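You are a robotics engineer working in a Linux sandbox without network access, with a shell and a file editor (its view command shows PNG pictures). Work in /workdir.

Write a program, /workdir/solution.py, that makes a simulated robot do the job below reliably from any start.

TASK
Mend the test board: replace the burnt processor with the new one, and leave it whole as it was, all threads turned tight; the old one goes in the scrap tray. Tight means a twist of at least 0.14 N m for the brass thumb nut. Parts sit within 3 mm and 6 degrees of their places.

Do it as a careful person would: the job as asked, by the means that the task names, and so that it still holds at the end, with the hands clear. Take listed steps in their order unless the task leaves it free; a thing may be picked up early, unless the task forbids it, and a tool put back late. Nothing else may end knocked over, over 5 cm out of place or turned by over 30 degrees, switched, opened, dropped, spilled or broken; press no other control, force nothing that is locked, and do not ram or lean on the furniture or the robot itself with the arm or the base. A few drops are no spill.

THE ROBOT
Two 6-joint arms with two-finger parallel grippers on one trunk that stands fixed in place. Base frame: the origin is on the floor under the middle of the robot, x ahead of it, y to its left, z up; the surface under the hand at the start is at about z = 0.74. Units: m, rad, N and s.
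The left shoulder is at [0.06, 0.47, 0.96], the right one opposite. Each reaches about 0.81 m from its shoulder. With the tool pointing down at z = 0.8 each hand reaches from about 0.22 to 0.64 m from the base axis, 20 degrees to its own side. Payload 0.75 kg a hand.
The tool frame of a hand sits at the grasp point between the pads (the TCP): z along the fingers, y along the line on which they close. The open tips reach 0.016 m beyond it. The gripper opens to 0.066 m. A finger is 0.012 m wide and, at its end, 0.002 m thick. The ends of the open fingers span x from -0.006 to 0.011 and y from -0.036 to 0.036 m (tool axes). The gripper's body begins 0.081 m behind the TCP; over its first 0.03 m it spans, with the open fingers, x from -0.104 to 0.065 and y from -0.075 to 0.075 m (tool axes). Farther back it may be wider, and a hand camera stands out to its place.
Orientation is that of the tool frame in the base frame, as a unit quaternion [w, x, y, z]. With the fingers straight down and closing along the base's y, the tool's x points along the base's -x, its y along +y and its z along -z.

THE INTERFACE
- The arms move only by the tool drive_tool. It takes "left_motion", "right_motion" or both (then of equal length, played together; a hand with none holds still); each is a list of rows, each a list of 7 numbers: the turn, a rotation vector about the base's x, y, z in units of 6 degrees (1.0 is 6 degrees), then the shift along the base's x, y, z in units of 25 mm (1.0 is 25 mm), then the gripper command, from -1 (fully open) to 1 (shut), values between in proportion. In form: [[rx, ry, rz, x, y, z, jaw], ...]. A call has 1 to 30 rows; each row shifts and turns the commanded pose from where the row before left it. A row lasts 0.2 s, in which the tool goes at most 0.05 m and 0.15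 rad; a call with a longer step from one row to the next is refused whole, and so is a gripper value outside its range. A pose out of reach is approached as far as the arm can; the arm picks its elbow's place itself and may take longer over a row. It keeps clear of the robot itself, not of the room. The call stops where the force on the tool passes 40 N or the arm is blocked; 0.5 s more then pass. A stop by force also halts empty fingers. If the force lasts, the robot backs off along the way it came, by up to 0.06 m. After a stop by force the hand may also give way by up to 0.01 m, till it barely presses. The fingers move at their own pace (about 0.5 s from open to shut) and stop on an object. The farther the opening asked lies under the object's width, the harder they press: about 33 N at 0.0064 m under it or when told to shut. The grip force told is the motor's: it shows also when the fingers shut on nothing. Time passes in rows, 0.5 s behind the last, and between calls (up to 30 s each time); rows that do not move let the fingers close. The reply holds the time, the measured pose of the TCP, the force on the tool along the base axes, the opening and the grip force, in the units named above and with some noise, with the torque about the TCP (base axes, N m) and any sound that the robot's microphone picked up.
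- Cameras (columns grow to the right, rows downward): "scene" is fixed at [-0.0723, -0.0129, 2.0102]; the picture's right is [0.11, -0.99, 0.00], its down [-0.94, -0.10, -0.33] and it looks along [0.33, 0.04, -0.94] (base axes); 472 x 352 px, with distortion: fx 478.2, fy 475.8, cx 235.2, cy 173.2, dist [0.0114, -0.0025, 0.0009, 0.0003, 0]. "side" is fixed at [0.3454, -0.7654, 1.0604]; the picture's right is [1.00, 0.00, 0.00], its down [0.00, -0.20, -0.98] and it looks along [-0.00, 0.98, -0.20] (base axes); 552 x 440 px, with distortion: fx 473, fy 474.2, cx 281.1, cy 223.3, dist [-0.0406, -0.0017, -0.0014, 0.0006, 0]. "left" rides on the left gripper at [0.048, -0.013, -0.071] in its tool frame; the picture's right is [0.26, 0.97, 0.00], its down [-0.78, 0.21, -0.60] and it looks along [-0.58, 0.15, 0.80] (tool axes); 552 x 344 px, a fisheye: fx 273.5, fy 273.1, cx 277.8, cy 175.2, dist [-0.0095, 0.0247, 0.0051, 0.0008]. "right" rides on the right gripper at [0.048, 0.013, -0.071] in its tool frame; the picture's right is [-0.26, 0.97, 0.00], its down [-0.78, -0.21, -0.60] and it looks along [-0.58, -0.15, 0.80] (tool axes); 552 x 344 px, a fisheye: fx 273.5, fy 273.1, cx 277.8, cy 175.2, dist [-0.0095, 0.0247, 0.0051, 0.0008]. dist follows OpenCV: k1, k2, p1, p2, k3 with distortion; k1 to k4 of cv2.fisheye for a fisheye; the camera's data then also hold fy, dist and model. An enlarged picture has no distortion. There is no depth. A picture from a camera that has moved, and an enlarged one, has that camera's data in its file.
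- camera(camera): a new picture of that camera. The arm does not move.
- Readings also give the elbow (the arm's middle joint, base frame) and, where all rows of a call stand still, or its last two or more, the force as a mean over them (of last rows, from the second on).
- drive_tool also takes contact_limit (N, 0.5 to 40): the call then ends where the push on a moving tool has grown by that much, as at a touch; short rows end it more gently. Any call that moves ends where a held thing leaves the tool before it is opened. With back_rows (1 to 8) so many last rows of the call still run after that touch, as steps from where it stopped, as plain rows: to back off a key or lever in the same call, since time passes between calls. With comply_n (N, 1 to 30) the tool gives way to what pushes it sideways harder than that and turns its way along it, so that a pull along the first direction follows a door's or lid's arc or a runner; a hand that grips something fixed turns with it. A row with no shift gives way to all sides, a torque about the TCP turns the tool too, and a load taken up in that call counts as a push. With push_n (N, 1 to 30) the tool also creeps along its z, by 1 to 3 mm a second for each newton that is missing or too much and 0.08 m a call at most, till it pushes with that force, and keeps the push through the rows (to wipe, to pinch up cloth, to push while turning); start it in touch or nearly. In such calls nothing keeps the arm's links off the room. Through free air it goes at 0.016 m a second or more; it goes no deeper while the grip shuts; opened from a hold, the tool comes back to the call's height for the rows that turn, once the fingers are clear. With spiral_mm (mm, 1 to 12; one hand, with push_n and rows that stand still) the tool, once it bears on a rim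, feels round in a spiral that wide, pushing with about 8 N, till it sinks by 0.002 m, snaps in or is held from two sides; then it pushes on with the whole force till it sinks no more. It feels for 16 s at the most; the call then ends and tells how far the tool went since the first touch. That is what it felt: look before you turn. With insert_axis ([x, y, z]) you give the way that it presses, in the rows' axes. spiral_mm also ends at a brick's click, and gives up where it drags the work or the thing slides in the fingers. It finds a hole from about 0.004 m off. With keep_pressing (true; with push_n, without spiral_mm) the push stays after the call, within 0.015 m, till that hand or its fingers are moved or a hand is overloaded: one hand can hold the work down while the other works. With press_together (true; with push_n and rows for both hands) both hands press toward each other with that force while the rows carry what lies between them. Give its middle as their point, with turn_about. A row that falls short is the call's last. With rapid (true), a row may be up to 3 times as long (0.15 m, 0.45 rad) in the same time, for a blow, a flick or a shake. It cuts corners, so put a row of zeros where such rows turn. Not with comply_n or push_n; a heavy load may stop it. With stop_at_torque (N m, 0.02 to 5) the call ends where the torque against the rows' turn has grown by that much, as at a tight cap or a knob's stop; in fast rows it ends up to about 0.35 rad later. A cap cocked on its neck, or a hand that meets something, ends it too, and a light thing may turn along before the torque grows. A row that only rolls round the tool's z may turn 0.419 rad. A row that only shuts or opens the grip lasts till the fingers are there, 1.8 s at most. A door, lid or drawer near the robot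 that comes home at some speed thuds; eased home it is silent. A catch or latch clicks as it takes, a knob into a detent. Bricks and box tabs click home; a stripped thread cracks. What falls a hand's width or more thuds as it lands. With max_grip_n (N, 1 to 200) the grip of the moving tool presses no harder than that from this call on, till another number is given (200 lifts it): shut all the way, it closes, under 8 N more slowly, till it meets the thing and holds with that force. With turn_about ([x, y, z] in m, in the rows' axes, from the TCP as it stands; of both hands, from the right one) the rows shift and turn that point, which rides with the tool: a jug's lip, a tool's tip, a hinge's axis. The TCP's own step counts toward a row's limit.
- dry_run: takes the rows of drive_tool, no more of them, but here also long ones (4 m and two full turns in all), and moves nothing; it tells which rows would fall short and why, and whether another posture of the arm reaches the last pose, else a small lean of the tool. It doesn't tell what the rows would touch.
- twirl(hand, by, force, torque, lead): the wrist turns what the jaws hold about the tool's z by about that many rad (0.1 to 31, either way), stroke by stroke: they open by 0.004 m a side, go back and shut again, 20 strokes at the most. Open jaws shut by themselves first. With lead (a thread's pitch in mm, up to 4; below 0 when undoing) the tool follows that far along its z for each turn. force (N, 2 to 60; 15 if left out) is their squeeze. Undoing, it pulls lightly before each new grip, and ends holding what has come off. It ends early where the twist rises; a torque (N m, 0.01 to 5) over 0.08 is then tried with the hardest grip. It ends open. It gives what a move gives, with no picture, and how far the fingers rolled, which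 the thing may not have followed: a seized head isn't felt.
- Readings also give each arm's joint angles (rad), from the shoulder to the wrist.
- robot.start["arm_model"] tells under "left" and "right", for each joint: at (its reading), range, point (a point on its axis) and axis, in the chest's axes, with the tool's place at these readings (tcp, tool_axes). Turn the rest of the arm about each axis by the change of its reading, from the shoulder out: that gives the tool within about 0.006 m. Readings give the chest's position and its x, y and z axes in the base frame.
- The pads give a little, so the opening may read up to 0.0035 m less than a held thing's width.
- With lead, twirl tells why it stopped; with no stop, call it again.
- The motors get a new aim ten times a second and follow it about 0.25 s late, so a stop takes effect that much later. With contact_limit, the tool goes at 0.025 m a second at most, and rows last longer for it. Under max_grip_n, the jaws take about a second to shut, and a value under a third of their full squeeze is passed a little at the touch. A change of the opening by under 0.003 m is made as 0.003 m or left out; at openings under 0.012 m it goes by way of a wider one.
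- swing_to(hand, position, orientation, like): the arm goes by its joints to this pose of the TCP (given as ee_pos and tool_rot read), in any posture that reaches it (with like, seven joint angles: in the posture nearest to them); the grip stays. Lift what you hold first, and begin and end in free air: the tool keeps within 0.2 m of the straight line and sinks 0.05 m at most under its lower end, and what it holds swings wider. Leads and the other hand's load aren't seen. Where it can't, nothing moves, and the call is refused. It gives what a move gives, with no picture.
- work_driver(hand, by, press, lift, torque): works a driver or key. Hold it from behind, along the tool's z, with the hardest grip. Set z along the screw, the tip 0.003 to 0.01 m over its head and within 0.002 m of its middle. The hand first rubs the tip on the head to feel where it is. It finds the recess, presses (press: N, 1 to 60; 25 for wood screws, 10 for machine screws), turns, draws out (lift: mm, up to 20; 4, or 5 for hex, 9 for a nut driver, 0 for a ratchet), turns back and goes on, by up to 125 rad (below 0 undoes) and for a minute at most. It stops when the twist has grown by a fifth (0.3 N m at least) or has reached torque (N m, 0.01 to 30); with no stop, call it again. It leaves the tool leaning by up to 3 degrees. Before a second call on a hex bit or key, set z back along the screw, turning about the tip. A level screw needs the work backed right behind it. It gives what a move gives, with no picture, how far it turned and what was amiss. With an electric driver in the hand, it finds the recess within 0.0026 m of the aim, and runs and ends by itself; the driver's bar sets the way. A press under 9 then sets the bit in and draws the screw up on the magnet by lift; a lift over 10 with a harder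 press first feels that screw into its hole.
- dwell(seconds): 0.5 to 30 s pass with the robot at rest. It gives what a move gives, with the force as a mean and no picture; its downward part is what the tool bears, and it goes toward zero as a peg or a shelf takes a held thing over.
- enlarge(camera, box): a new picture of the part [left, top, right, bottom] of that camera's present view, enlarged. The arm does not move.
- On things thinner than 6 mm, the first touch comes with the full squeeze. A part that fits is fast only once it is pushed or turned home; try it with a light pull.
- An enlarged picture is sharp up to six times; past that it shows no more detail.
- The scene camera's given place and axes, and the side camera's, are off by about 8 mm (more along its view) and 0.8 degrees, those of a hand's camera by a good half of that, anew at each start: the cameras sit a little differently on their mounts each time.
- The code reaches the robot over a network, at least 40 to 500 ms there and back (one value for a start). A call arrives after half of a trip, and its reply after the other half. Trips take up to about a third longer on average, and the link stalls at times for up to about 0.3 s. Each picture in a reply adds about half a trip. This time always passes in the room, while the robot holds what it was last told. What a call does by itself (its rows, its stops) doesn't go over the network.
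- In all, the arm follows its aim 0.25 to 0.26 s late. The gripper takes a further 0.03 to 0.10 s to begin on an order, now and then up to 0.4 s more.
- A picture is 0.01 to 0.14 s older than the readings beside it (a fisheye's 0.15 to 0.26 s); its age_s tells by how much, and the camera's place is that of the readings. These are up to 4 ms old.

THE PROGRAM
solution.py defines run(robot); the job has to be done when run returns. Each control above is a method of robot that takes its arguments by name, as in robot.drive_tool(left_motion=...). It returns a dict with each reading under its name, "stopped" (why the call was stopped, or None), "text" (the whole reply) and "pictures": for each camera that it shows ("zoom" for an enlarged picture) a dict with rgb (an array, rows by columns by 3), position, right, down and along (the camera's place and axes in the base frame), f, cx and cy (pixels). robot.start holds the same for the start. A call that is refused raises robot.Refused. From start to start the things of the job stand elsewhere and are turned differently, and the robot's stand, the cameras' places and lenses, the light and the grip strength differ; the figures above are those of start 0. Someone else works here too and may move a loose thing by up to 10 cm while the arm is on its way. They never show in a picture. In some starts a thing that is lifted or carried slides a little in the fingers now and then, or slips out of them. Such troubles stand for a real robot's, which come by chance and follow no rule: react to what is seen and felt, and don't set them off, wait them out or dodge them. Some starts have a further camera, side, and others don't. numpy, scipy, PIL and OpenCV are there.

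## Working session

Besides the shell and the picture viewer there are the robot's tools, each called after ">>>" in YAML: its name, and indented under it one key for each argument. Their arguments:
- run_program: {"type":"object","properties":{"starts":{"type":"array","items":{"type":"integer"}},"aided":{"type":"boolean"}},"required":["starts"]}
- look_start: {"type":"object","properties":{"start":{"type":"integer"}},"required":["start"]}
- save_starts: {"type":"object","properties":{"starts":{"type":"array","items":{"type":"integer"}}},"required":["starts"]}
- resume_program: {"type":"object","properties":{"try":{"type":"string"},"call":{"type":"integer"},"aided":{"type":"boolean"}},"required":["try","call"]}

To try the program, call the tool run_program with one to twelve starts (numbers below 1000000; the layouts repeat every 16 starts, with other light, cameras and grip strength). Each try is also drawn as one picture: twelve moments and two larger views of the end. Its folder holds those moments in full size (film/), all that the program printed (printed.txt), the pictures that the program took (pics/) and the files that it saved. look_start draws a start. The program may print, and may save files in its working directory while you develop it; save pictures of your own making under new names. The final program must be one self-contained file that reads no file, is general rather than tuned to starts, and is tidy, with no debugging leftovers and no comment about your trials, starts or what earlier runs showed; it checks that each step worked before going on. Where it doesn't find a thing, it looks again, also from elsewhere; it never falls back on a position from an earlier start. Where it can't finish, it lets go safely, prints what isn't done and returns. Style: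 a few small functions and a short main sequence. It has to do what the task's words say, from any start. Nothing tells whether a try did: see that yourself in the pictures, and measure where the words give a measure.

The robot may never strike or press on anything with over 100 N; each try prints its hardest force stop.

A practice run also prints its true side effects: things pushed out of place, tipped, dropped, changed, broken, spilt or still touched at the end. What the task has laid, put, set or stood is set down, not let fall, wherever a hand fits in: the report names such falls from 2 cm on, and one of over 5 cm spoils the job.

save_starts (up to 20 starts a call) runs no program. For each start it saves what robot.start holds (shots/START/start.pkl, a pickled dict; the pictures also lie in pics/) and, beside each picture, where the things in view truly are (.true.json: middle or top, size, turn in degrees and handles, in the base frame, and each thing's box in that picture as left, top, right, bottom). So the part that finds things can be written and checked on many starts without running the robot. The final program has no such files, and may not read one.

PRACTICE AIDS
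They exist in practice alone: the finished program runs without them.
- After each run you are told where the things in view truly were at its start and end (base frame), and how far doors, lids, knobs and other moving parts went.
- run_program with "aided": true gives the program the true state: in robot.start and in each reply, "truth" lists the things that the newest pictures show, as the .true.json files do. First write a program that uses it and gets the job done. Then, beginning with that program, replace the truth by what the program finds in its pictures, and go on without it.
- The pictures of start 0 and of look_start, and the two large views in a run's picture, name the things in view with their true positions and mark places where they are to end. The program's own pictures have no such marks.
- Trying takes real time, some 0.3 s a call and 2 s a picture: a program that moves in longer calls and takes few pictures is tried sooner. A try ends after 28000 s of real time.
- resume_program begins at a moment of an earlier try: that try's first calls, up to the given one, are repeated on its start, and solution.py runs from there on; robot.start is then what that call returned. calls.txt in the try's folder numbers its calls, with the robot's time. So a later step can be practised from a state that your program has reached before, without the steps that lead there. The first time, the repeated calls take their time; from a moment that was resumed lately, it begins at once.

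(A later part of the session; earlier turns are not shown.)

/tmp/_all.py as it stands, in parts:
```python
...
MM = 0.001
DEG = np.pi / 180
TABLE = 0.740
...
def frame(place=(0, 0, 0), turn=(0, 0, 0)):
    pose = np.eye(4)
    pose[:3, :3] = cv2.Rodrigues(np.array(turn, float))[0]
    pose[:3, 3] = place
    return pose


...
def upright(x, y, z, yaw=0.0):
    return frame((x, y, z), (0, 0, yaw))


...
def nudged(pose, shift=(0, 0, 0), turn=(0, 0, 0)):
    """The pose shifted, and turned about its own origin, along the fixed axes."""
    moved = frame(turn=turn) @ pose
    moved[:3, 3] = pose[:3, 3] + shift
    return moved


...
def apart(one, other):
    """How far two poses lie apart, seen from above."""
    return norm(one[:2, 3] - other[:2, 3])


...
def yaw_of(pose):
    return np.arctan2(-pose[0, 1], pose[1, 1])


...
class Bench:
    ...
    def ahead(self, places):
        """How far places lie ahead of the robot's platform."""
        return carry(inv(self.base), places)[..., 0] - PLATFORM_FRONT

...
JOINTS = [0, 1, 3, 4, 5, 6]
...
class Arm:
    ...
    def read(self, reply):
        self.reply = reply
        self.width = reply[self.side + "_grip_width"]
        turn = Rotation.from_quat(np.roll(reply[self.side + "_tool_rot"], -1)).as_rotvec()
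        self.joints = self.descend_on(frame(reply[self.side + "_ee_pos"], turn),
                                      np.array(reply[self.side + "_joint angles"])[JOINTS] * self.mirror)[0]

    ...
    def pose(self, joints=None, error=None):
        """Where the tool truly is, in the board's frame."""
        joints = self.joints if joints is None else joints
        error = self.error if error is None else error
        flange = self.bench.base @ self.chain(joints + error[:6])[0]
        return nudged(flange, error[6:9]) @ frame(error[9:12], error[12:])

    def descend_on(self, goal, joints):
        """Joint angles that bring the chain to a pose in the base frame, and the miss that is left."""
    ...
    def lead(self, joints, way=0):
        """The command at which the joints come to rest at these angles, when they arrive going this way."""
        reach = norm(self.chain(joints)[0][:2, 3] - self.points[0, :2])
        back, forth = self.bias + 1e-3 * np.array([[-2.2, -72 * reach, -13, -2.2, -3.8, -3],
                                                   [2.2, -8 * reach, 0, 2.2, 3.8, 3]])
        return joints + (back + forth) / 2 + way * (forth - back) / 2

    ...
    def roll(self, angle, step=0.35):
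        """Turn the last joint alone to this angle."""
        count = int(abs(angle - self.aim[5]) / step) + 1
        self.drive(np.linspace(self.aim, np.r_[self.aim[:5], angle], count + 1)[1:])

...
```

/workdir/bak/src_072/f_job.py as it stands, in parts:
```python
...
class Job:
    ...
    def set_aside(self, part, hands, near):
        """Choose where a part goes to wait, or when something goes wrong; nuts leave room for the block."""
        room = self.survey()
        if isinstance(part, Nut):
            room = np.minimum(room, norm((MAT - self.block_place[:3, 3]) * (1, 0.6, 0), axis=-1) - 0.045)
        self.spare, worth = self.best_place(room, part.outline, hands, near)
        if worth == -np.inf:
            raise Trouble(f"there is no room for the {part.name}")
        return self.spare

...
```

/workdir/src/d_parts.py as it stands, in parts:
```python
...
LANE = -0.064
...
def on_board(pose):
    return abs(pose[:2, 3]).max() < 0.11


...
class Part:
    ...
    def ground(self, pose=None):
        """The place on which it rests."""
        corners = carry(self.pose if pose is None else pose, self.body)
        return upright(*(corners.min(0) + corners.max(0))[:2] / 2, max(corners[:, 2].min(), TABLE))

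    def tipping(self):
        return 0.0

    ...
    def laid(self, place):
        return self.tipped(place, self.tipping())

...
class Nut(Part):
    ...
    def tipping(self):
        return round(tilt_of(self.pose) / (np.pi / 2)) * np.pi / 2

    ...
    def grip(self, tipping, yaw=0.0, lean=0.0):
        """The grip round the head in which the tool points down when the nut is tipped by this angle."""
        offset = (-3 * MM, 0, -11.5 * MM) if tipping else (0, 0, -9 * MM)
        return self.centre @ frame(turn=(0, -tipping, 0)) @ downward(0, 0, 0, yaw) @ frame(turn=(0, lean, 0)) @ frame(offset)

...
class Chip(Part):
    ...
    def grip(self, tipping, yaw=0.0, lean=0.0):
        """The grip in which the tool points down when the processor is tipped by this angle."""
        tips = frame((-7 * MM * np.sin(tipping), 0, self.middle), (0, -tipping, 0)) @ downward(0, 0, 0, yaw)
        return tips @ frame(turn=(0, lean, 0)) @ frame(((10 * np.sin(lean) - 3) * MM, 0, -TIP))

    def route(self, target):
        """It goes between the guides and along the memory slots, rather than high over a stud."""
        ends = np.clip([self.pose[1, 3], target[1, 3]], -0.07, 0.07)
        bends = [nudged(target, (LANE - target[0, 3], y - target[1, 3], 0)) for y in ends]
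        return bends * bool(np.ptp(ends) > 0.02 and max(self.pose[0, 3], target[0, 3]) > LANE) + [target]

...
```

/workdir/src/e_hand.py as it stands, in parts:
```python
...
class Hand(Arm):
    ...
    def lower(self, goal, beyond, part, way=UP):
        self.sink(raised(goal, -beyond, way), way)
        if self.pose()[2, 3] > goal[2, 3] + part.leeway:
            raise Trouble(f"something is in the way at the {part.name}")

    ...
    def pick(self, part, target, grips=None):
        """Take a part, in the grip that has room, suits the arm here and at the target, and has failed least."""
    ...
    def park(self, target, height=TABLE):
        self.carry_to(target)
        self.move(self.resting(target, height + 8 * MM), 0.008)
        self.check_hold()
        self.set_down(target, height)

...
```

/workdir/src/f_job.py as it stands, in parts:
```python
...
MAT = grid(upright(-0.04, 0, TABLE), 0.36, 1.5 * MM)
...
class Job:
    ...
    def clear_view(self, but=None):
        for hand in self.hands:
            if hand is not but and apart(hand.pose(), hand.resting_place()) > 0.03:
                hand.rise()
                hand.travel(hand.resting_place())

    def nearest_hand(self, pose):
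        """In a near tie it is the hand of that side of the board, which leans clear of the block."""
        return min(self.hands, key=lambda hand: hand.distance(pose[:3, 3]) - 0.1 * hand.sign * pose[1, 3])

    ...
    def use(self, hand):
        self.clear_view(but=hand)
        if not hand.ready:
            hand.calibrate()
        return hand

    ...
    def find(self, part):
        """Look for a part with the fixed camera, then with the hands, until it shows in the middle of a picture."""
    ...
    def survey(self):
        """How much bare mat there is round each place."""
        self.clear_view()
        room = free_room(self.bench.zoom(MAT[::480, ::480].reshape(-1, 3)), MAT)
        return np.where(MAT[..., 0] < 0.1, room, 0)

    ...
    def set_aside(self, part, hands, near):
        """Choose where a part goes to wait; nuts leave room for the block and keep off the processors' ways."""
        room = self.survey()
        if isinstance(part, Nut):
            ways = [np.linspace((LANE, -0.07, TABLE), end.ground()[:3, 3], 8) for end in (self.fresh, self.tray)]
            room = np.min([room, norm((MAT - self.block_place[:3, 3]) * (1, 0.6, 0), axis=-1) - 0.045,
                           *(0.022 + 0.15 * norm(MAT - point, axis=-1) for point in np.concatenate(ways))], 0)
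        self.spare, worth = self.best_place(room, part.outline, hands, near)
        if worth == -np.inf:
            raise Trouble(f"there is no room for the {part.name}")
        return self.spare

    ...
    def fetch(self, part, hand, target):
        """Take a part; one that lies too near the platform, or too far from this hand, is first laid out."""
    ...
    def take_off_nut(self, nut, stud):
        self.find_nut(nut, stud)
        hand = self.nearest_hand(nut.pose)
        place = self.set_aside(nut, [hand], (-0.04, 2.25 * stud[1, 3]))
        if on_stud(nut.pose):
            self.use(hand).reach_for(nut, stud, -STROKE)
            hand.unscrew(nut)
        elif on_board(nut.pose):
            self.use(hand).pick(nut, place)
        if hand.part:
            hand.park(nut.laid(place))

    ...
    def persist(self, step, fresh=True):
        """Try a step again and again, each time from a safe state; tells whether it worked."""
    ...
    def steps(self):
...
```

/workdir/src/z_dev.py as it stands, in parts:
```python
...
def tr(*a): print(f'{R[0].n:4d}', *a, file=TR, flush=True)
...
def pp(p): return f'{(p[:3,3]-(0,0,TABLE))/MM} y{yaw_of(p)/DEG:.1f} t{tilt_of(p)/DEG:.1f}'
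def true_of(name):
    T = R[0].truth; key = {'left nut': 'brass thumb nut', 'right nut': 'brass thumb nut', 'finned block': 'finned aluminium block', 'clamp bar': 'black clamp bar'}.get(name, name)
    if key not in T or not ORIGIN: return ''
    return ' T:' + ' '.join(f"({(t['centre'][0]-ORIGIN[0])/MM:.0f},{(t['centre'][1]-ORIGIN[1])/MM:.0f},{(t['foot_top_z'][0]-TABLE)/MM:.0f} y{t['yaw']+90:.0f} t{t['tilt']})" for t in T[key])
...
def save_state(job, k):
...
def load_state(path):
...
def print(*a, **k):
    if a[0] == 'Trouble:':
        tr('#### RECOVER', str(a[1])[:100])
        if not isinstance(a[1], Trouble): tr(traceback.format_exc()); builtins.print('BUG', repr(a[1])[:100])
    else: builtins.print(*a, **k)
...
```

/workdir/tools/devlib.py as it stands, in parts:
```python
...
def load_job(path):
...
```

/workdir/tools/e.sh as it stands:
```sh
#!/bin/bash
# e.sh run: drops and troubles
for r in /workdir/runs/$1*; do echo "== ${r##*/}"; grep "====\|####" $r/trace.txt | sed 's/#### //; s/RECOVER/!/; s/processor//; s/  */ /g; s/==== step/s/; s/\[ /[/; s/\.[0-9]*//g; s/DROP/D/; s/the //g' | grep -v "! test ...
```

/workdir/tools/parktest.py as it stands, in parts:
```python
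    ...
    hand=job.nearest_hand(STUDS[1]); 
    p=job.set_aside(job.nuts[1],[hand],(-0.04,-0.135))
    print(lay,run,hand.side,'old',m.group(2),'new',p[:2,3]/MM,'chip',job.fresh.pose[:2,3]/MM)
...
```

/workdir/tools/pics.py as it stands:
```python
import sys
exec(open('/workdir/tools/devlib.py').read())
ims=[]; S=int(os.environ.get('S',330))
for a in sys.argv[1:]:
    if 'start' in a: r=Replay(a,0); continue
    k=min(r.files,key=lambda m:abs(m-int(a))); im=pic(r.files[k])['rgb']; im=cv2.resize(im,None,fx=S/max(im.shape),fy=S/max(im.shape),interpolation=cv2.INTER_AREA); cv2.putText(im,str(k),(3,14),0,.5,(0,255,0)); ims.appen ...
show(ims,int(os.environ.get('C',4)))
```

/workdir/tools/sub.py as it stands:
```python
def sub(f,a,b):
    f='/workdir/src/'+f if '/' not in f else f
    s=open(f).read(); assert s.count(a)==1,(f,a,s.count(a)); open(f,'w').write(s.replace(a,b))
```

```bash
cd /workdir && python3 - <<'E'
exec(open('/workdir/tools/devlib.py').read())
for run,a,b,side in (('071_start214',1036,1047,'right'),('071_start212',2203,2214,None)):
    L=pickle.load(open(f'runs/{run}/log.pkl','rb'))
    for n,name,kw,r in L:
        if a<=n<=b:
            s=side or ('left' if 'left_motion' in kw else 'right')
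            R=Rotation.from_quat(np.roll(r[s+'_tool_rot'],-1)).as_matrix()
            print(n,s[0],np.array(r[s+'_ee_pos'])*1000,'z',R[:,2],'F',r[s+'_force'],'T',r[s+'_torque'],(np.array(r[s+'_joint angles'])*1000).astype(int), r.get('sound') or '')
    print('x',R[:,0],'y',R[:,1])
E
python3 tools/pics.py 071_start214 1012 1023 1029 071_start212 2130 2140 2146
```

```text
1036 r [ 443.6 -123.3  783.8] z [-0.01 -0.48 -0.88] F [16.3, 19.0, -5.9] T [-0.13, 0.17, -0.05] [ 853 1121    0  710 -316 1696 -546] 
1037 r [ 442.7 -124.3  782. ] z [-0.   -0.48 -0.88] F [16.2, 18.6, -6.4] T [-0.14, 0.13, -0.07] [ 853 1114    0  733 -316 1681 -543] 
1038 r [ 442.2 -125.6  780.3] z [-0.01 -0.47 -0.88] F [14.8, 19.3, -5.9] T [-0.12, 0.17, -0.05] [ 853 1110    0  744 -316 1672 -543] 
1039 r [ 442.9 -127.   778.3] z [-0.   -0.48 -0.88] F [17.2, 18.9, -5.5] T [-0.07, 0.19, -0.09] [ 852 1107    0  757 -318 1660 -534] 
1040 r [ 443.  -127.9  776.4] z [-0.   -0.47 -0.88] F [14.1, 17.0, -6.0] T [-0.08, 0.19, -0.05] [ 850 1103    0  771 -318 1648 -531] 
1041 r [ 443.  -128.9  775.4] z [ 0.   -0.47 -0.88] F [14.1, 16.3, -5.4] T [0.07, 0.13, -0.07] [ 850 1101    0  778 -319 1642 -531] 
1042 r [ 442.3 -130.4  773.1] z [-0.   -0.48 -0.88] F [13.9, 17.5, -5.8] T [-0.1, 0.21, -0.13] [ 850 1101    0  789 -319 1637 -531] 
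1043 r [ 441.6 -131.1  772.1] z [ 0.   -0.47 -0.88] F [14.1, 15.9, -4.8] T [-0.17, 0.18, -0.08] [ 850 1091    0  813 -319 1618 -531] 
1044 r [ 440.4 -132.5  772.7] z [ 0.   -0.47 -0.88] F [13.7, 16.9, -3.2] T [-0.24, 0.1, -0.05] [ 848 1080    0  831 -319 1611 -529] 
1045 r [ 439.4 -134.1  773.4] z [-0.   -0.48 -0.88] F [6.2, 6.8, -4.3] T [0.16, -0.03, 0.03] [ 848 1075    0  840 -319 1613 -529] 
1046 r [ 439.4 -135.8  774. ] z [-0.   -0.48 -0.88] F [8.2, 11.5, 0.4] T [0.24, 0.05, -0.01] [ 848 1075    0  840 -323 1620 -529] 
1047 r [ 439.3 -136.1  774. ] z [-0.   -0.48 -0.88] F [3.4, 3.5, -0.2] T [0.07, -0.01, -0.01] [ 848 1073    0  843 -325 1618 -529] 
x [-0.14 -0.87  0.48] y [-0.99  0.13 -0.07]
2203 l [353.6  12.1 777.4] z [ 0.06  0.29 -0.96] F [12.1, -23.4, -5.1] T [0.19, 0.17, 0.08] [1068 1117    0  686 -187 1567 2704] 
2204 l [354.3  12.9 775.3] z [ 0.06  0.29 -0.96] F [12.4, -24.5, -6.0] T [0.19, 0.19, 0.03] [1068 1117    0  696 -187 1560 2704] 
2205 l [354.5  13.2 774.6] z [ 0.06  0.29 -0.96] F [11.0, -22.6, -4.1] T [0.21, 0.19, 0.06] [1066 1115    0  700 -187 1555 2704] 
2206 l [354.4  17.1 772.6] z [ 0.06  0.3  -0.95] F [-1.7, 3.5, -3.2] T [-0.28, -0.04, -0.07] [1066 1110    0  721 -194 1550 2712] 
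2207 l [354.4  15.4 772.3] z [ 0.06  0.29 -0.96] F [5.0, -11.8, -3.7] T [0.24, 0.03, 0.03] [1066 1108    0  721 -190 1541 2712] 
2208 l [354.6  17.2 767.8] z [ 0.05  0.29 -0.96] F [12.4, -22.4, -5.2] T [0.23, 0.1, 0.02] [1063 1108    0  740 -188 1525 2712] 
2209 l [354.8  17.1 768. ] z [ 0.06  0.29 -0.96] F [7.7, -14.7, -4.1] T [0.26, 0.08, 0.01] [1063 1107    0  740 -188 1524 2712] 
2210 l [353.8  17.7 767.5] z [ 0.05  0.29 -0.96] F [9.7, -18.5, -3.6] T [-0.01, -0.1, 0.0] [1063 1107    0  744 -187 1524 2710] 
2211 l [352.9  18.8 767.2] z [ 0.05  0.29 -0.96] F [6.9, -14.1, -3.3] T [-0.12, -0.14, 0.01] [1063 1096    0  766 -183 1511 2709] 
2212 l [352.   20.9 767.6] z [ 0.05  0.29 -0.96] F [10.7, -23.0, -2.4] T [0.19, 0.08, 0.09] [1063 1089    0  778 -183 1510 2709] 
2213 l [351.3  21.6 767.9] z [ 0.05  0.29 -0.95] F [5.7, -9.8, -1.7] T [-0.3, -0.02, 0.01] [1063 1087    0  780 -183 1513 2709] 
2214 l [350.7  22.6 768.7] z [ 0.04  0.3  -0.95] F [8.2, -16.7, 0.9] T [0.2, 0.23, 0.07] [1063 1086    0  782 -183 1518 2707] 
x [ 0.05 -0.95 -0.3 ] y [-1.   -0.03 -0.06]
```

View /tmp/m.png

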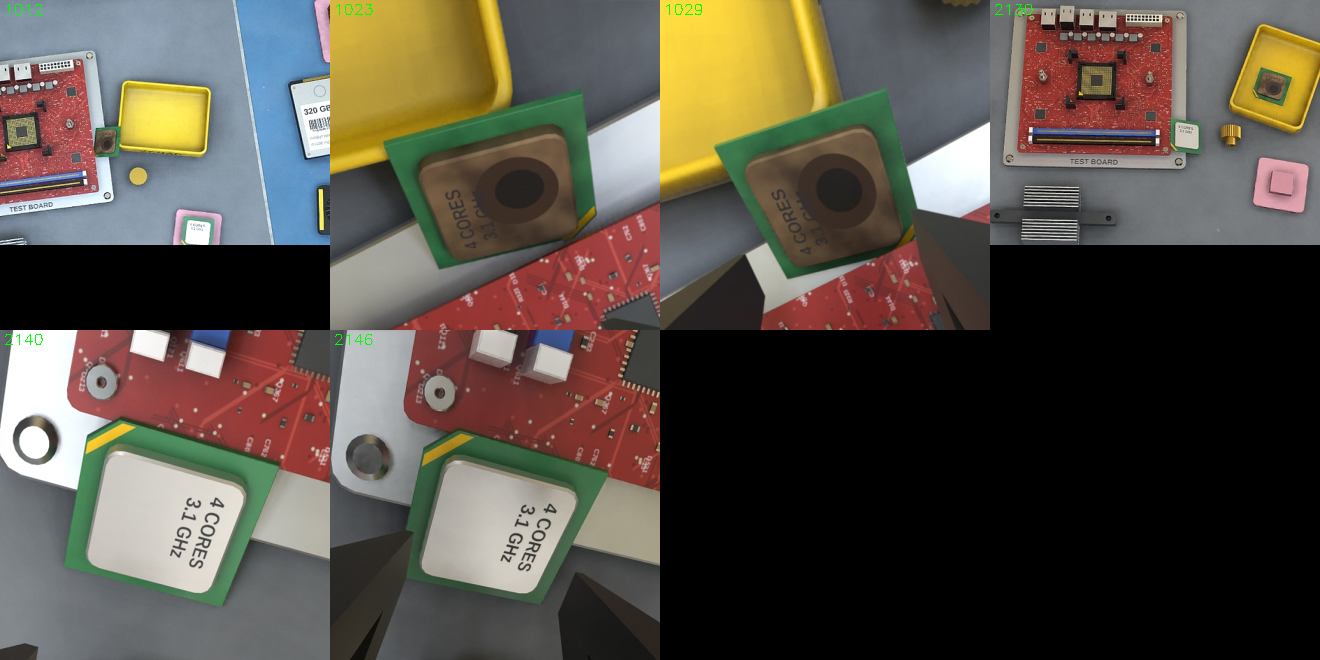

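```bash
cd /workdir && python3 - <<'E'
exec(open('/workdir/tools/devlib.py').read())
for run,a,b,side in (('071_start214',1029,1046,'right'),('071_start212',2196,2213,'left')):
    L=pickle.load(open(f'runs/{run}/log.pkl','rb')); job=load_job(f'runs/{run}/s5.pkl'); h=job.hands[side=='right']
    cmd=None
    for n,name,kw,r in L:
        if n>b: break
        if name=='swing_to' and kw['hand']==side: cmd=frame(kw['position'],Rotation.from_quat(np.roll(kw['orientation'],-1)).as_rotvec()); q=np.array(kw['like'])[JOINTS]*h.mirror
        if name=='drive_tool' and side+'_motion' in kw:
            for row in kw[side+'_motion']: cmd=nudged(cmd,np.array(row[3:6])*.025,np.array(row[:3])*6*DEG)
            q=h.descend_on(cmd,q)[0]
            if n>=a:
                h.read(r); print(n,'cmd',(q*1000).round().astype(int),'cmd-act',((q-h.joints)*1000).round().astype(int),'z',r[side+'_ee_pos'][2])
    print('band',(h.lead(h.joints,-1)-h.joints)*1000,(h.lead(h.joints,1)-h.joints)*1000)
E
```

```text
1030 cmd [-857 1118  654  308 1747  563] cmd-act [  2 -15 -16  -1   7   2] z 0.7901
1031 cmd [-857 1118  640  314 1746  559] cmd-act [  2 -15 -12   5   1  -1] z 0.794
1032 cmd [-857 1118  640  319 1742  556] cmd-act [  1 -17  -6   3  -4  -6] z 0.7949
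1033 cmd [-855 1093  664  317 1730  552] cmd-act [  2 -38  -8   1   4   1] z 0.7897
1034 cmd [-854 1088  680  317 1716  548] cmd-act [  2 -45   9   1  -8  -3] z 0.7886
1035 cmd [-853 1083  697  317 1704  546] cmd-act [  2 -42   1   1  -3  -1] z 0.7858
1036 cmd [-852 1079  712  317 1693  544] cmd-act [  2 -41  -1   1  -1  -1] z 0.7838
1037 cmd [-851 1075  727  317 1682  542] cmd-act [  3 -39  -4   1   0  -1] z 0.782
1038 cmd [-850 1071  742  320 1671  538] cmd-act [  3 -39  -2   6  -3  -6] z 0.7803
1039 cmd [-849 1068  756  323 1658  533] cmd-act [  3 -40   0   5  -4   0] z 0.7783
1040 cmd [-848 1065  769  323 1648  533] cmd-act [  3 -39  -2   5   0   2] z 0.7764
1041 cmd [-847 1062  783  323 1640  533] cmd-act [  3 -40   3   3  -3   4] z 0.7754
1042 cmd [-846 1059  796  322 1631  533] cmd-act [  4 -42   6   1  -6   2] z 0.7731
1043 cmd [-845 1056  808  322 1621  531] cmd-act [  5 -33  -7   2   5   2] z 0.7721
1044 cmd [-844 1054  820  322 1621  531] cmd-act [  6 -27 -10   2  10   4] z 0.7727
1045 cmd [-842 1051  832  322 1621  531] cmd-act [  6 -24  -8   2   9   1] z 0.7734
1046 cmd [-841 1049  844  326 1621  531] cmd-act [  6 -27   4   3   2   1] z 0.774
band [ -1.96 -37.41 -15.23  -1.57  -4.14  -4.89] [ 1.84 -4.04  0.79  6.36  5.22  3.  ]
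2196 cmd [1071 1083  651 -189 1592 2700] cmd-act [ -2 -47   7   2  -4  -3] z 0.7824
2197 cmd [1071 1101  645 -189 1592 2700] cmd-act [ -1 -24  -4   1   0  -3] z 0.7836
2198 cmd [1071 1101  645 -189 1595 2699] cmd-act [ -1 -22  -9  -3   7  -2] z 0.7836
2199 cmd [1071 1101  645 -191 1598 2700] cmd-act [  0 -27   6  -4  -8   0] z 0.7852
2200 cmd [1069 1083  655 -186 1592 2704] cmd-act [ -3 -43  11   1 -10   3] z 0.7854
2201 cmd [1068 1080  667 -186 1592 2704] cmd-act [ -3 -43   1   0   1   1] z 0.781
2202 cmd [1067 1077  679 -190 1576 2706] cmd-act [ -3 -44   7  -4  -5   3] z 0.7797
2203 cmd [1067 1075  690 -193 1565 2708] cmd-act [ -3 -41   1  -6  -1   3] z 0.7774
2204 cmd [1066 1073  701 -195 1554 2710] cmd-act [ -2 -44   6  -7  -6   5] z 0.7753
2205 cmd [1065 1071  712 -195 1545 2710] cmd-act [ -2 -43  10  -7  -8   5] z 0.7746
2206 cmd [1064 1070  722 -195 1545 2710] cmd-act [ -1 -40   1  -2  -5  -1] z 0.7726
2207 cmd [1064 1068  732 -190 1527 2709] cmd-act [ -2 -42  12   0 -16  -3] z 0.7723
2208 cmd [1063 1067  742 -190 1527 2709] cmd-act [  0 -41   2  -1   2  -3] z 0.7678
2209 cmd [1062 1066  752 -187 1516 2707] cmd-act [ -2 -41  10   4  -6  -5] z 0.768
2210 cmd [1061 1064  761 -187 1516 2707] cmd-act [ -2 -40  13  -1  -5  -3] z 0.7675
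2211 cmd [1061 1064  770 -187 1516 2707] cmd-act [ -2 -34   8  -3   2  -2] z 0.7672
2212 cmd [1060 1063  779 -187 1516 2707] cmd-act [ -2 -26  -1  -4   7  -1] z 0.7676
2213 cmd [1059 1062  788 -187 1516 2707] cmd-act [ -4 -26   7  -4   3  -1] z 0.7679
band [ -2.2 -38.5 -13.   -2.2  -3.8  -3. ] [ 2.2  -4.28  0.    2.2   3.8   3.  ]
```

```bash
cd /workdir && python3 - <<'E'
exec(open('/workdir/tools/sub.py').read())
sub('f_job.py','''        """Choose where a part goes to wait; nuts leave room for the block and keep off the processors' ways."""
        room = self.survey()
        if isinstance(part, Nut):
            ways = [np.linspace((LANE, -0.07, TABLE), end.ground()[:3, 3], 8) for end in (self.fresh, self.tray)]
            room = np.min([room, norm((MAT - self.block_place[:3, 3]) * (1, 0.6, 0), axis=-1) - 0.045,
                           *(0.022 + 0.15 * norm(MAT - point, axis=-1) for point in np.concatenate(ways))], 0)
''','''        """Choose where a part goes to wait, or when something goes wrong; nuts leave room for the block."""
        room = self.survey()
        if isinstance(part, Nut):
            room = np.minimum(room, norm((MAT - self.block_place[:3, 3]) * (1, 0.6, 0), axis=-1) - 0.045)
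''')
sub('f_job.py','(-0.04, 2.25 * stud[1, 3])','(-0.06, 2.5 * stud[1, 3])')
sub('e_hand.py','''        if self.pose()[2, 3] > goal[2, 3] + part.leeway:''','''        if (self.pose() - goal)[:3, 3] @ way * np.sign(way[2]) > part.leeway:''')
sub('d_parts.py','''        ends = np.clip([self.pose[1, 3], target[1, 3]], -0.07, 0.07)''','''        ends = np.clip([self.pose[1, 3], target[1, 3]], -0.06, 0.06)''')
E
python3 tools/parktest.py >/dev/null; sed -i 's/(-0.04,-0.135)/(-0.06,-0.15)/' tools/parktest.py; python3 tools/parktest.py
cat > exp/near.py <<'E'
RESUME = None
import random
def put_near(job, chip):
    hand = job.nearest_hand(chip.pose); job.find(chip)
    if on_board(chip.pose) or apart(chip.pose, job.tray.pose) < 0.05:
        job.fetch(chip, hand, chip.laid(job.set_aside(chip, job.hands, (-0.14, -0.06)))); hand.park(chip.laid(job.set_aside.__self__.spare)); job.find(chip)
    room = job.survey(); want = RND.uniform(0.028, 0.065)
    ok = (abs(job.bench.ahead(MAT) - want) < 0.002) & (abs(MAT[..., 1] + 0.08) < 0.15) & (np.roll(room, -14, 0) > 0.035)
    spot = RND.choice(list(MAT[ok])); place = chip.laid(upright(*spot, yaw_of(chip.pose) + RND.uniform(-0.7, 0.7)))
    hand = job.use(job.nearest_hand(place))
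    aslant = [chip.grip(chip.tipping(), *np.radians(way)) for way in product((0, 90, 180, 270), (30, -30))]
    hand.pick(chip, place, aslant); hand.park(place); job.clear_view(); job.robot.camera(camera='scene')
    tr(f'#### PUT {chip.name} ahead {want/MM:.0f} {pp(place)}', true_of(chip.name))
def experiment(robot):
    global RND
    RND = random.Random(int(robot.start['left_ee_pos'][0] * 1e4) + int(robot.start['right_force'][0] * 10))
    job, first = (load_state(RESUME[0]), RESUME[1]) if RESUME else (Job(robot), 0)
    for k, (_, step) in list(enumerate(job.steps()))[first:6]:
        if k: save_state(job, k)
        tr(f'==== step {k}')
        for c in range(2 if k in (4, 5) else 1):
            if k in (4, 5): job.persist(lambda: put_near(job, job.burnt if k == 4 else job.fresh))
            if not job.persist(step): return print('FAILED at', k)
    print('DONE')
E
tools/build.sh exp/near.py
```

```text
9 071_start217 left old  -53.5 -135.     0.  new [ -53.5 -135. ] chip [-113.41 -155.02]
6 071_start214 right old  -76. -135.    0. new [ -76. -144.] chip [-149.51 -197.61]
5 071_start213 left old -127.  -109.5    0.  new [-127.  -109.5] chip [-106.79 -172.3 ]
4 071_start212 left old  -76.  -133.5    0.  new [ -76.  -133.5] chip [-109.82 -207.82]
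2 071_start210 left old  -47.5 -135.     0.  new [ -58. -150.] chip [-117.74 -171.12]
1 071_start209 left old  -71.5 -211.5    0.  new [ -71.5 -211.5] chip [ -99.26 -153.06]
15 070_start223 left old -101.5 -138.     0.  new [ -92.5 -166.5] chip [ -79.75 -234.1 ]
13 070_start221 left old  -46. -135.    0. new [ -59.5 -150. ] chip [ -81.59 -226.21]
10 070_start218 left old -202.  -66.    0. new [-202.  -66.] chip [-143.95  -95.06]
0 066_start352 left old  -71.5 -133.5    0.  new [ -71.5 -133.5] chip [-142.48 -103.15]
14 066_start334 left old  -80.5 -138.     0.  new [ -80.5 -138. ] chip [-121.18 -216.73]
12 066_start268 left old  -62.5 -135.     0.  new [ -70.  -139.5] chip [ -87.29 -248.6 ]
7 065_start231 left old  -71.5 -135.     0.  new [ -73. -150.] chip [-173.72 -107.96]
8 055_start136 left old  -47.5 -135.     0.  new [ -53.5 -150. ] chip [-114.86 -153.48]
3 055_start131 left old  -70.  -133.5    0.  new [ -70.  -133.5] chip [-137.23 -143.08]
11 050_start43 right old -122.5 -121.5    0.  new [ -59.5 -150. ] chip [-158.24  -43.69]
```

>>> run_program:
  starts: [217,224,221]
  aided: true

```text
start 217: the program ran to its end; ended at 1657 s after 1572 calls; force stops 0; side effects: none; picture: runs/073_start217/film.png
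truly, at the start (base frame, m): new processor middle [0.297, -0.039, 0.755], turned -92.0 degrees; finned aluminium block middle [0.412, 0.112, 0.78], turned -90.0 degrees; black clamp bar middle [0.412, 0.112, 0.773], turned -90.0 degrees; brass thumb nut middle [0.412, 0.172, 0.788], turned -90.0 degrees; brass thumb nut middle [0.412, 0.052, 0.788], turned -90.0 degrees; rig scrap top [0.424, -0.088, 0.744], turned -56.0 degrees; pink chip rest middle [0.297, -0.039, 0.746], turned -92.0 degrees; scrap tray middle [0.424, -0.088, 0.751], turned -56.0 degrees; pink chip rest middle [0.262, 0.317, 0.746], turned -90.0 degrees; swab tube middle [0.315, 0.507, 0.781], turned -90.0 degrees; black blower middle [0.267, -0.265, 0.745], turned -98.0 degrees; disk caddy middle [0.387, -0.263, 0.745], turned -87.0 degrees; green swab lid middle [0.315, 0.563, 0.748], turned -90.0 degrees; yellow dusting brush middle [0.315, 0.62, 0.785], turned -90.0 degrees; test board leaflet middle [0.679, 0.023, 0.873], turned -96.0 degrees; copper heat pipe middle [0.497, -0.358, 0.753], turned -90.0 degrees
truly, at the end (base frame, m): new processor middle [0.412, 0.112, 0.761], turned -90.0 degrees; finned aluminium block middle [0.255, 0.148, 0.757], turned -91.0 degrees; black clamp bar middle [0.255, 0.147, 0.75], turned -91.0 degrees; brass thumb nut middle [0.354, 0.263, 0.75], turned 72.0 degrees; brass thumb nut middle [0.359, -0.024, 0.75], turned 71.0 degrees; burnt processor middle [0.417, -0.095, 0.746], turned -56.0 degrees; rig scrap top [0.424, -0.088, 0.744], turned -56.0 degrees; pink chip rest middle [0.297, -0.04, 0.746], turned -92.0 degrees; scrap tray middle [0.424, -0.088, 0.751], turned -56.0 degrees; test board leaflet middle [0.679, 0.023, 0.873], turned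 -96.0 degrees; blue main board middle [0.327, -0.41, 0.748], turned -88.0 degrees; disk caddy middle [0.387, -0.263, 0.745], turned -87.0 degrees; pink cooler rest middle [0.497, -0.36, 0.748], turned -90.0 degrees; black blower middle [0.267, -0.265, 0.745], turned -98.0 degrees; copper heat pipe middle [0.497, -0.358, 0.753], turned -90.0 degrees; right lid hinge middle [0.597, -0.465, 0.766], turned -85.0 degrees
DONE

start 224: the program ran to its end; ended at 1382 s after 1404 calls; force stops 0; side effects: none; picture: runs/073_start224/film.png
truly, at the start (base frame, m): new processor middle [0.267, 0.008, 0.755], turned -86.0 degrees; finned aluminium block middle [0.412, 0.112, 0.78], turned -90.0 degrees; black clamp bar middle [0.412, 0.112, 0.773], turned -90.0 degrees; brass thumb nut middle [0.412, 0.172, 0.788], turned -90.0 degrees; brass thumb nut middle [0.412, 0.052, 0.788], turned -90.0 degrees; rig scrap top [0.437, -0.088, 0.744], turned -90.0 degrees; pink chip rest middle [0.262, 0.317, 0.746], turned -90.0 degrees; scrap tray middle [0.437, -0.088, 0.751], turned -90.0 degrees; pink chip rest middle [0.267, 0.008, 0.746], turned -86.0 degrees; disk caddy middle [0.387, -0.263, 0.745], turned -87.0 degrees; black blower middle [0.267, -0.265, 0.745], turned -98.0 degrees; swab tube middle [0.315, 0.507, 0.781], turned -90.0 degrees; copper heat pipe middle [0.497, -0.358, 0.753], turned -90.0 degrees; pink cooler rest middle [0.497, -0.36, 0.748], turned -90.0 degrees; blue main board middle [0.327, -0.41, 0.748], turned -88.0 degrees; test board leaflet middle [0.689, 0.059, 0.873], turned -72.0 degrees
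truly, at the end (base frame, m): new processor middle [0.412, 0.112, 0.761], turned -91.0 degrees; finned aluminium block middle [0.253, 0.152, 0.757], turned -90.0 degrees; black clamp bar middle [0.253, 0.151, 0.75], turned -90.0 degrees; brass thumb nut middle [0.353, 0.264, 0.75], turned 57.0 degrees; brass thumb nut middle [0.345, -0.022, 0.75], turned 75.0 degrees; burnt processor middle [0.434, -0.091, 0.746], turned -90.0 degrees; rig scrap top [0.442, -0.083, 0.744], turned -90.0 degrees; pink chip rest middle [0.267, 0.008, 0.746], turned -86.0 degrees; scrap tray middle [0.442, -0.083, 0.751], turned -90.0 degrees; pink chip rest middle [0.262, 0.317, 0.746], turned -90.0 degrees; test board leaflet middle [0.701, 0.057, 0.873], turned -74.0 degrees; blue main board middle [0.327, -0.41, 0.748], turned -88.0 degrees; black blower middle [0.267, -0.265, 0.745], turned -98.0 degrees; disk caddy middle [0.387, -0.263, 0.745], turned -87.0 degrees; pink cooler rest middle [0.497, -0.36, 0.748], turned -90.0 degrees; copper heat pipe middle [0.497, -0.358, 0.753], turned -90.0 degrees
DONE

start 221: the program ran to its end; ended at 833 s after 757 calls; force stops 1, the hardest at 40 N; side effects: none; picture: runs/073_start221/film.png
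truly, at the start (base frame, m): new processor middle [0.278, -0.009, 0.755], turned -59.0 degrees; finned aluminium block middle [0.362, 0.212, 0.78], turned -90.0 degrees; black clamp bar middle [0.362, 0.212, 0.773], turned -90.0 degrees; brass thumb nut middle [0.362, 0.272, 0.788], turned -90.0 degrees; brass thumb nut middle [0.362, 0.152, 0.788], turned -90.0 degrees; rig scrap top [0.387, 0.012, 0.744], turned -90.0 degrees; pink chip rest middle [0.278, -0.009, 0.746], turned -59.0 degrees; scrap tray middle [0.387, 0.012, 0.751], turned -90.0 degrees; disk caddy middle [0.337, -0.163, 0.745], turned -87.0 degrees; black blower middle [0.217, -0.165, 0.745], turned -98.0 degrees; swab tube middle [0.265, 0.607, 0.781], turned -90.0 degrees; pink chip rest middle [0.212, 0.417, 0.746], turned -90.0 degrees; test board leaflet middle [0.601, 0.12, 0.873], turned -84.0 degrees; copper heat pipe middle [0.447, -0.258, 0.753], turned -90.0 degrees; green swab lid middle [0.265, 0.663, 0.748], turned -90.0 degrees; yellow dusting brush middle [0.265, 0.72, 0.785], turned -90.0 degrees
truly, at the end (base frame, m): new processor middle [0.236, 0.066, 0.742], turned -28.0 degrees; finned aluminium block middle [0.383, 0.407, 0.757], turned -90.0 degrees; black clamp bar middle [0.383, 0.406, 0.75], turned -90.0 degrees; brass thumb nut middle [0.316, 0.345, 0.75], turned 57.0 degrees; brass thumb nut middle [0.309, 0.063, 0.75], turned 74.0 degrees; burnt processor middle [0.382, 0.021, 0.746], turned -90.0 degrees; rig scrap top [0.387, 0.012, 0.744], turned -90.0 degrees; swab tube middle [0.265, 0.607, 0.781], turned -90.0 degrees; pink chip rest middle [0.212, 0.417, 0.746], turned -90.0 degrees; green swab lid middle [0.265, 0.663, 0.748], turned -90.0 degrees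; yellow dusting brush middle [0.265, 0.72, 0.785], turned -90.0 degrees; blue main board middle [0.277, -0.31, 0.748], turned -88.0 degrees; orange spray cap middle [0.265, 0.775, 0.752], turned -90.0 degrees; right lid hinge middle [0.547, -0.365, 0.766], turned -85.0 degrees; white cleaning caddy middle [0.45, 0.74, 0.754], turned -90.0 degrees; blue spray bottle middle [0.265, 0.835, 0.793], turned -90.0 degrees
BUG IndexError('Cannot choose from an empty sequence')
BUG IndexError('Cannot choose from an empty sequence')
BUG IndexError('Cannot choose from an empty sequence')
BUG IndexError('Cannot choose from an empty sequence')
BUG IndexError('Cannot choose from an empty sequence')
BUG IndexError('Cannot choose from an empty sequence')
BUG IndexError('Cannot choose from an empty sequence')
BUG IndexError('Cannot choose from an empty sequence')
BUG IndexError('Cannot choose from an empty sequence')
BUG IndexError('Cannot choose from an empty sequence')
BUG IndexError('Cannot choose from an empty sequence')
BUG IndexError('Cannot choose from an empty sequence')
BUG IndexError('Cannot choose from an empty sequence')
BUG IndexError('Cannot choose from an empty sequence')
BUG IndexError('Cannot choose from an empty sequence')
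BUG IndexError('Cannot choose from an empty sequence')
BUG IndexError('Cannot choose from an empty sequence')
BUG IndexError('Cannot choose from an empty sequence')
BUG IndexError('Cannot choose from an empty sequence')
FAILED at 5
```

```bash
cd /workdir && tools/e.sh 073 150 | grep -v "Cannot choose"; grep -n "!!" runs/073*/trace.txt | cut -c1-220 | head -20
```

```text
== 073_start217

s4 458 ! right arm does not reach its goal+++
s4 518 PUT burnt ahead 48 [-196 -76 0 ] y39 t0 T:(-196,-76,0 y39 t0)
s4 717 ! something is in way at burnt +++
s41042 PUT burnt ahead 63 [-179 -223 0 ] y18 t0 T:(-180,-224,0 y19 t0)
s51209 PUT new ahead 48 [-196 -69 0] y-32 t0 T:(-194,-72,0 y-32 t0)
s51376 ! right arm does not reach its goal
s51390 ! new is not as it should be
s51459 PUT new ahead 35 [-208 -88 0 ] y15 t0 T:(-207,-86,0 y15 t0)
== 073_start221

s4 585 ! stopped in row 1 (right hand): force on tool passed its limit at 40 N (readings are from
s5 727 PUT new ahead 54 [-127 -145 0 ] y61 t0 T:(-126,-146,0 y62 t0)
s5 730 ! there is no room for new +++++++++
== 073_start224

s4 486 ! something is in way at burnt 
s4 489 ! stopped in row 20 (left hand): held thing left tool; commanded pose is now measured 
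s4 578 ! right arm does not reach its goal+++++++
s4 749 ! something is in way at burnt +
s4 910 PUT burnt ahead 51 [-197 -222 0 ] y60 t0 T:(-193,-217,0 y62 t0)
s51065 PUT new ahead 52 [-199 -207 0] y8 t0 T:(-198,-205,0 y8 t0)
s51167 ! new does not sit in its place
s51201 ! fingers missed new 
s51328 ! right arm does not reach its goal+++++++++
runs/073_start217/trace.txt:245: 713    !! [drive_tool] None left hand out of reach, approached as far as the arm can=row 2 (row 2: the arm would meet the robot's body; short by 0.007 m and 0.0 rad)
runs/073_start217/trace.txt:265: 783    !! [drive_tool] None left hand out of reach, approached as far as the arm can=row 1 (row 1: the arm would meet the robot's body; short by 0.005 m and 0.0 rad)
runs/073_start217/trace.txt:283: 858    !! [drive_tool] None left hand out of reach, approached as far as the arm can=row 21 (row 21: the arm would meet the robot's body; short by 0.005 m and 0.0 rad)
runs/073_start217/trace.txt:286: 863    !! [drive_tool] None left hand out of reach, approached as far as the arm can=row 1 (row 1: the arm would meet the robot's body; short by 0.009 m and 0.017 rad)
runs/073_start217/trace.txt:289: 873    !! [drive_tool] None left hand out of reach, approached as far as the arm can=row 1 (row 1: the arm would meet the robot's body; short by 0.003 m and 0.017 rad)
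runs/073_start217/trace.txt:290: 874    !! [drive_tool] None left hand out of reach, approached as far as the arm can=row 1 (row 1: the arm would meet the robot's body; short by 0.006 m and 0.035 rad)
runs/073_start221/trace.txt:339: 584    !! [drive_tool] stopped in row 1 (right hand): the force on the tool passed its limit at 40 N (the reading
runs/073_start224/trace.txt:162: 488    !! [drive_tool] stopped in row 20 (left hand): the held thing left the tool; the commanded pose is now the
runs/073_start224/trace.txt:251: 735    !! [drive_tool] None right hand out of reach, approached as far as the arm can=row 14 (row 14: the arm would meet the robot's body; short by 0.012 m and 0.052 rad)
runs/073_start224/trace.txt:255: 740    !! [drive_tool] None right hand out of reach, approached as far as the arm can=row 1 (row 1: the arm would meet the robot's body; short by 0.014 m and 0.035 rad)
runs/073_start224/trace.txt:261: 766    !! [drive_tool] None right hand out of reach, approached as far as the arm can=row 1 (row 1: joint 2 at its end (1 is at the shoulder); short by 0.003 m and 0.0 rad)
runs/073_start224/trace.txt:273: 810    !! [drive_tool] None right hand out of reach, approached as far as the arm can=row 15 (row 15: the arm would meet the robot's body; short by 0.011 m and 0.017 rad)
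runs/073_start224/trace.txt:277: 815    !! [drive_tool] None right hand out of reach, approached as far as the arm can=row 1 (row 1: the arm would meet the robot's body; short by 0.008 m and 0.017 rad)
```

```bash
cd /workdir && awk '$1>=680 && $1<=900' runs/073_start217/trace.txt | grep -v "find:\|set_aside\|xx\|check_hold" | cut -c1-200 | head -34; echo; awk '$1>=450 && $1<=492' runs/073_start224/trace.txt | grep -v "find:\|xx" | cut -c1-220 | head -20; echo;  awk '$1>=555 && $1<=590' runs/073_start221/trace.txt | grep -v "find:\|xx" | cut -c1-220 | head -20
```

```text
 680 locate: FAILED
 682 fit: burnt processor [ -80.7 -236.1    0.4] y0.6 t0.4 d[-0.1 -0.1  0.4] m0.95 of 1 T:(-81,-234,0 y0 t0)
 687 locate: FAILED
 688 fit: burnt processor [ -81.9 -236.2    0.4] y0.4 t0.1 d[-1.2 -0.1 -0. ] m0.71 of 1 T:(-81,-234,0 y0 t0)
 698 trim: 10 calls, miss [-0.  -0.1  0.2]
 704 sink: -0.4,3.2,11.5 0.5,-0.2,10.9 -0.3,0.6,7.3 0.2,-0.6,6.4 -0.0,-1.1,6.3 1.0,-3.2,6.1 F7.5
 704 lower: l [ -80.9 -237.7   20.9] y-89.7 t149.2 F[-8.1 14.6  7.5] w32.8 g0.0 off [ 1.  -2.5  1.1]
 705 close_on: l [ -80.8 -240.1   21.2] y-89.6 t148.4 F[-0.1  0.   3.9] w27.7 g33.2
 707 fit: burnt processor [ -81.2 -237.4   22.9] y1.0 t0.3 d[ 0.1 -2.7  0.4] m0.67 of 15 T:(-81,-236,22 y1 t0)
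 711 locate: FAILED
 712 fit: burnt processor [-198.   -97.2   23.4] y-13.1 t0.6 d[-0.  -0.1 -0. ] m0.67 of 15 T:(-197,-95,22 y-13 t1)
 713    !! [drive_tool] None left hand out of reach, approached as far as the arm can=row 2 (row 2: the arm would meet the robot's body; short by 0.007 m and 0.0 rad)
 714 fit: burnt processor [-197.3  -97.6   19.2] y-12.8 t1.1 d[ 0. -0.  0.] m0.67 of 15 T:(-196,-95,18 y-13 t1)
 717 sink: 0.5,-2.2,24.9 0.5,-2.2,25.0 0.4,-2.4,25.1 F6.9
 717 #### RECOVER something is in the way at the burnt processor
 735 sink: -0.2,0.1,38.2 -0.8,1.1,33.0 -0.2,0.7,30.7 -0.3,0.7,29.6 -0.1,-0.2,28.0 0.8,-1.7,28.5 1.3,-2.8,28.9 1.1,-2.7,27.3 1.1,-0.8,23.8 -1.2,1.7,17.9 -1.7,1.7,15.4 -0.5,0.6,15.2 -0.2,-0.2,15.2 1.0,-
 748 locate: FAILED
 750 fit: burnt processor [ -81.2 -237.2    0.2] y-13.1 t0.4 d[-0.  -0.4 -0.4] m0.96 of 1 T:(-82,-235,0 y-13 t0)
 755 locate: FAILED
 756 fit: burnt processor [ -82.3 -236.8    0.6] y-13.0 t0.1 d[-1.1  0.4  0.5] m0.73 of 1 T:(-82,-235,0 y-13 t0)
 767 trim: 11 calls, miss [-0.   0.2  1.3]
 774 sink: 0.2,1.6,13.0 0.2,0.9,10.7 -0.1,-0.5,10.0 -0.6,0.2,6.9 -0.0,-0.7,5.9 0.5,-1.4,5.7 1.3,-4.5,5.7 F6.6
 774 lower: l [ -80.6 -239.9   20.7] y-103.0 t150.3 F[-10.7  18.    6.6] w32.8 g0.1 off [ 1.4 -4.1  0.7]
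 775 close_on: l [ -80.7 -240.3   20.9] y-103.2 t150.4 F[-4.3  8.5  7. ] w27.7 g33.5
 777 fit: burnt processor [ -81.5 -237.6   19.7] y-13.1 t1.3 d[-0.3 -1.3 -0.5] m0.71 of 15 T:(-81,-236,19 y-13 t1)
 782 fit: burnt processor [-192.3  -82.6   22.5] y5.9 t0.6 d[-0.   0.   0.1] m0.71 of 15 T:(-192,-82,22 y6 t1)
 783    !! [drive_tool] None left hand out of reach, approached as far as the arm can=row 1 (row 1: the arm would meet the robot's body; short by 0.005 m and 0.0 rad)
 784 fit: burnt processor [-191.7  -83.    21.1] y5.9 t0.9 d[-0. -0. -0.] m0.71 of 15 T:(-191,-83,21 y6 t1)
 792 sink: 0.1,0.4,25.5 0.3,0.6,25.6 0.3,-0.7,26.2 1.1,-0.1,25.8 1.0,0.0,25.5 -0.2,1.8,23.4 -0.2,0.6,22.0 0.0,-0.3,20.9 F8.0
 792 #### RECOVER something is in the way at the burnt processor
 811 sink: -0.2,1.0,38.4 -0.5,0.7,34.4 -0.4,0.8,34.1 -0.5,-0.3,32.8 -0.2,-0.8,32.7 -0.1,-0.4,30.7 -0.4,0.6,27.4 -1.1,1.5,23.2 -1.0,1.4,19.5 1.2,-1.0,20.7 2.0,-2.2,21.2 1.9,-2.6,18.8 0.7,-1.2,16.7 -0.6
 824 locate: FAILED
 826 fit: burnt processor [ -79.6 -235.9   -0.7] y5.0 t0.5 d[ 0.1 -0.6 -0.7] m0.95 of 1 T:(-82,-234,0 y5 t0)
 831 locate: FAILED

 452 fit: burnt processor [  6.4 151.7  -0.4] y-0.1 t1.6 d[ 0.2  0.  -0.4] m0.99 of 1 T:(6,152,0 y0 t0)
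 458 fit: burnt processor [  6.3 151.7  -0.5] y-0.1 t0.5 d[-0.1 -0.  -0.1] m1.00 of 1 T:(6,152,0 y0 t0)
 467 sink: 1.1,-0.7,10.1 1.2,-0.4,8.0 0.2,0.6,6.9 -0.9,0.6,5.3 -0.8,0.6,5.1 -0.7,0.7,4.9 F9.9
 467 lower: l [ 11.9 152.4  15.9] y-0.1 t149.5 F[11.8 -2.9  9.9] w32.8 g0.0 off [-0.7  0.7 -0.1]
 469 close_on: l [ 12.  152.3  16.4] y0.1 t149.5 F[-3.9  2.1  9.2] w27.7 g32.7
 471 fit: burnt processor [  5.1 152.7  18.8] y0.1 t0.6 d[-0.4  0.1  0. ] m1.00 of 1 T:(5,152,20 y0 t0)
 471 check_hold: [-3.3  0.1 17.6] tilt [28.7 -0.1]
 480 fit: burnt processor [-217.   -46.2   17.2] y-38.5 t0.7 d[-0.  -0.   0.2] m0.88 of 15 T:(-217,-46,17 y-38 t1)
 480 check_hold: [-3.3  0.1 17.5] tilt [28.8  0.1]
 482 fit: burnt processor [-217.8  -47.5    7.2] y-38.7 t0.5 d[-0.  -0.  -0.1] m0.88 of 15 T:(-218,-47,7 y-39 t1)
 482 check_hold: [-3.3  0.  17.6] tilt [29.   0.3]
 486 sink: 2.2,-0.2,11.8 2.7,-0.9,11.3 2.3,-1.4,10.5 2.4,-1.5,10.2 F7.6
 486 #### RECOVER something is in the way at the burnt processor
 488    !! [drive_tool] stopped in row 20 (left hand): the held thing left the tool; the commanded pose is now the
 489 #### RECOVER stopped in row 20 (left hand): the held thing left the tool; the commanded pose is now the measured 

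 557 fit: burnt processor [  15.2 -190.3    3.4] y-0.1 t0.4 d[-0.3  0.3  0.3] m0.86 of 1 T:(16,-191,4 y0 t0)
 566 sink: -1.5,-1.3,8.6 -0.8,-0.6,5.9 -0.0,0.6,5.7 0.2,0.9,5.7 0.9,1.9,6.0 F8.2
 566 lower: r [  16.1 -185.4   22. ] y90.1 t179.2 F[ -6.6 -13.1   8.2] w33.0 g0.4 off [0.9 1.9 1. ]
 568 close_on: r [  16.3 -184.4   21.8] y90.2 t179.2 F[ 9.7 15.5  7.3] w27.7 g32.5
 570 fit: burnt processor [  16.3 -186.7   30. ] y0.1 t0.5 d[ 0.2  3.6 -0.2] m0.91 of 1 T:(17,-187,31 y0 t1)
 570 check_hold: [ 2.4 -0.2 18.6] tilt [-0.9 -0.3]
 575 fit: burnt processor [ -98.3 -153.9   27.4] y0.1 t0.4 d[-0.1 -0.4  0.7] m0.98 of 1 T:(-97,-154,28 y0 t0)
 575 check_hold: [ 2.8 -0.1 17.9] tilt [-1.1 -0.2]
 577 fit: burnt processor [ -96.3 -155.5    5.4] y0.1 t0.7 d[-0.1 -0.   0.1] m0.98 of 1 T:(-96,-156,6 y0 t0)
 577 check_hold: [ 2.8 -0.1 17.8] tilt [-1.2 -0.2]
 582 sink: -0.8,-2.1,8.7 -1.0,-2.7,5.8 -0.5,-1.4,5.8 -0.3,-0.4,5.8 -0.2,0.0,5.8 F13.9
 582 lower: r [ -95.8 -150.5   17.7] y90.5 t178.9 F[ 1.9  5.2 13.9] w27.7 g32.5 off [-0.2  0.  -0.2]
 584    !! [drive_tool] stopped in row 1 (right hand): the force on the tool passed its limit at 40 N (the reading
 585 #### RECOVER stopped in row 1 (right hand): the force on the tool passed its limit at 40 N (the readings are from
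```

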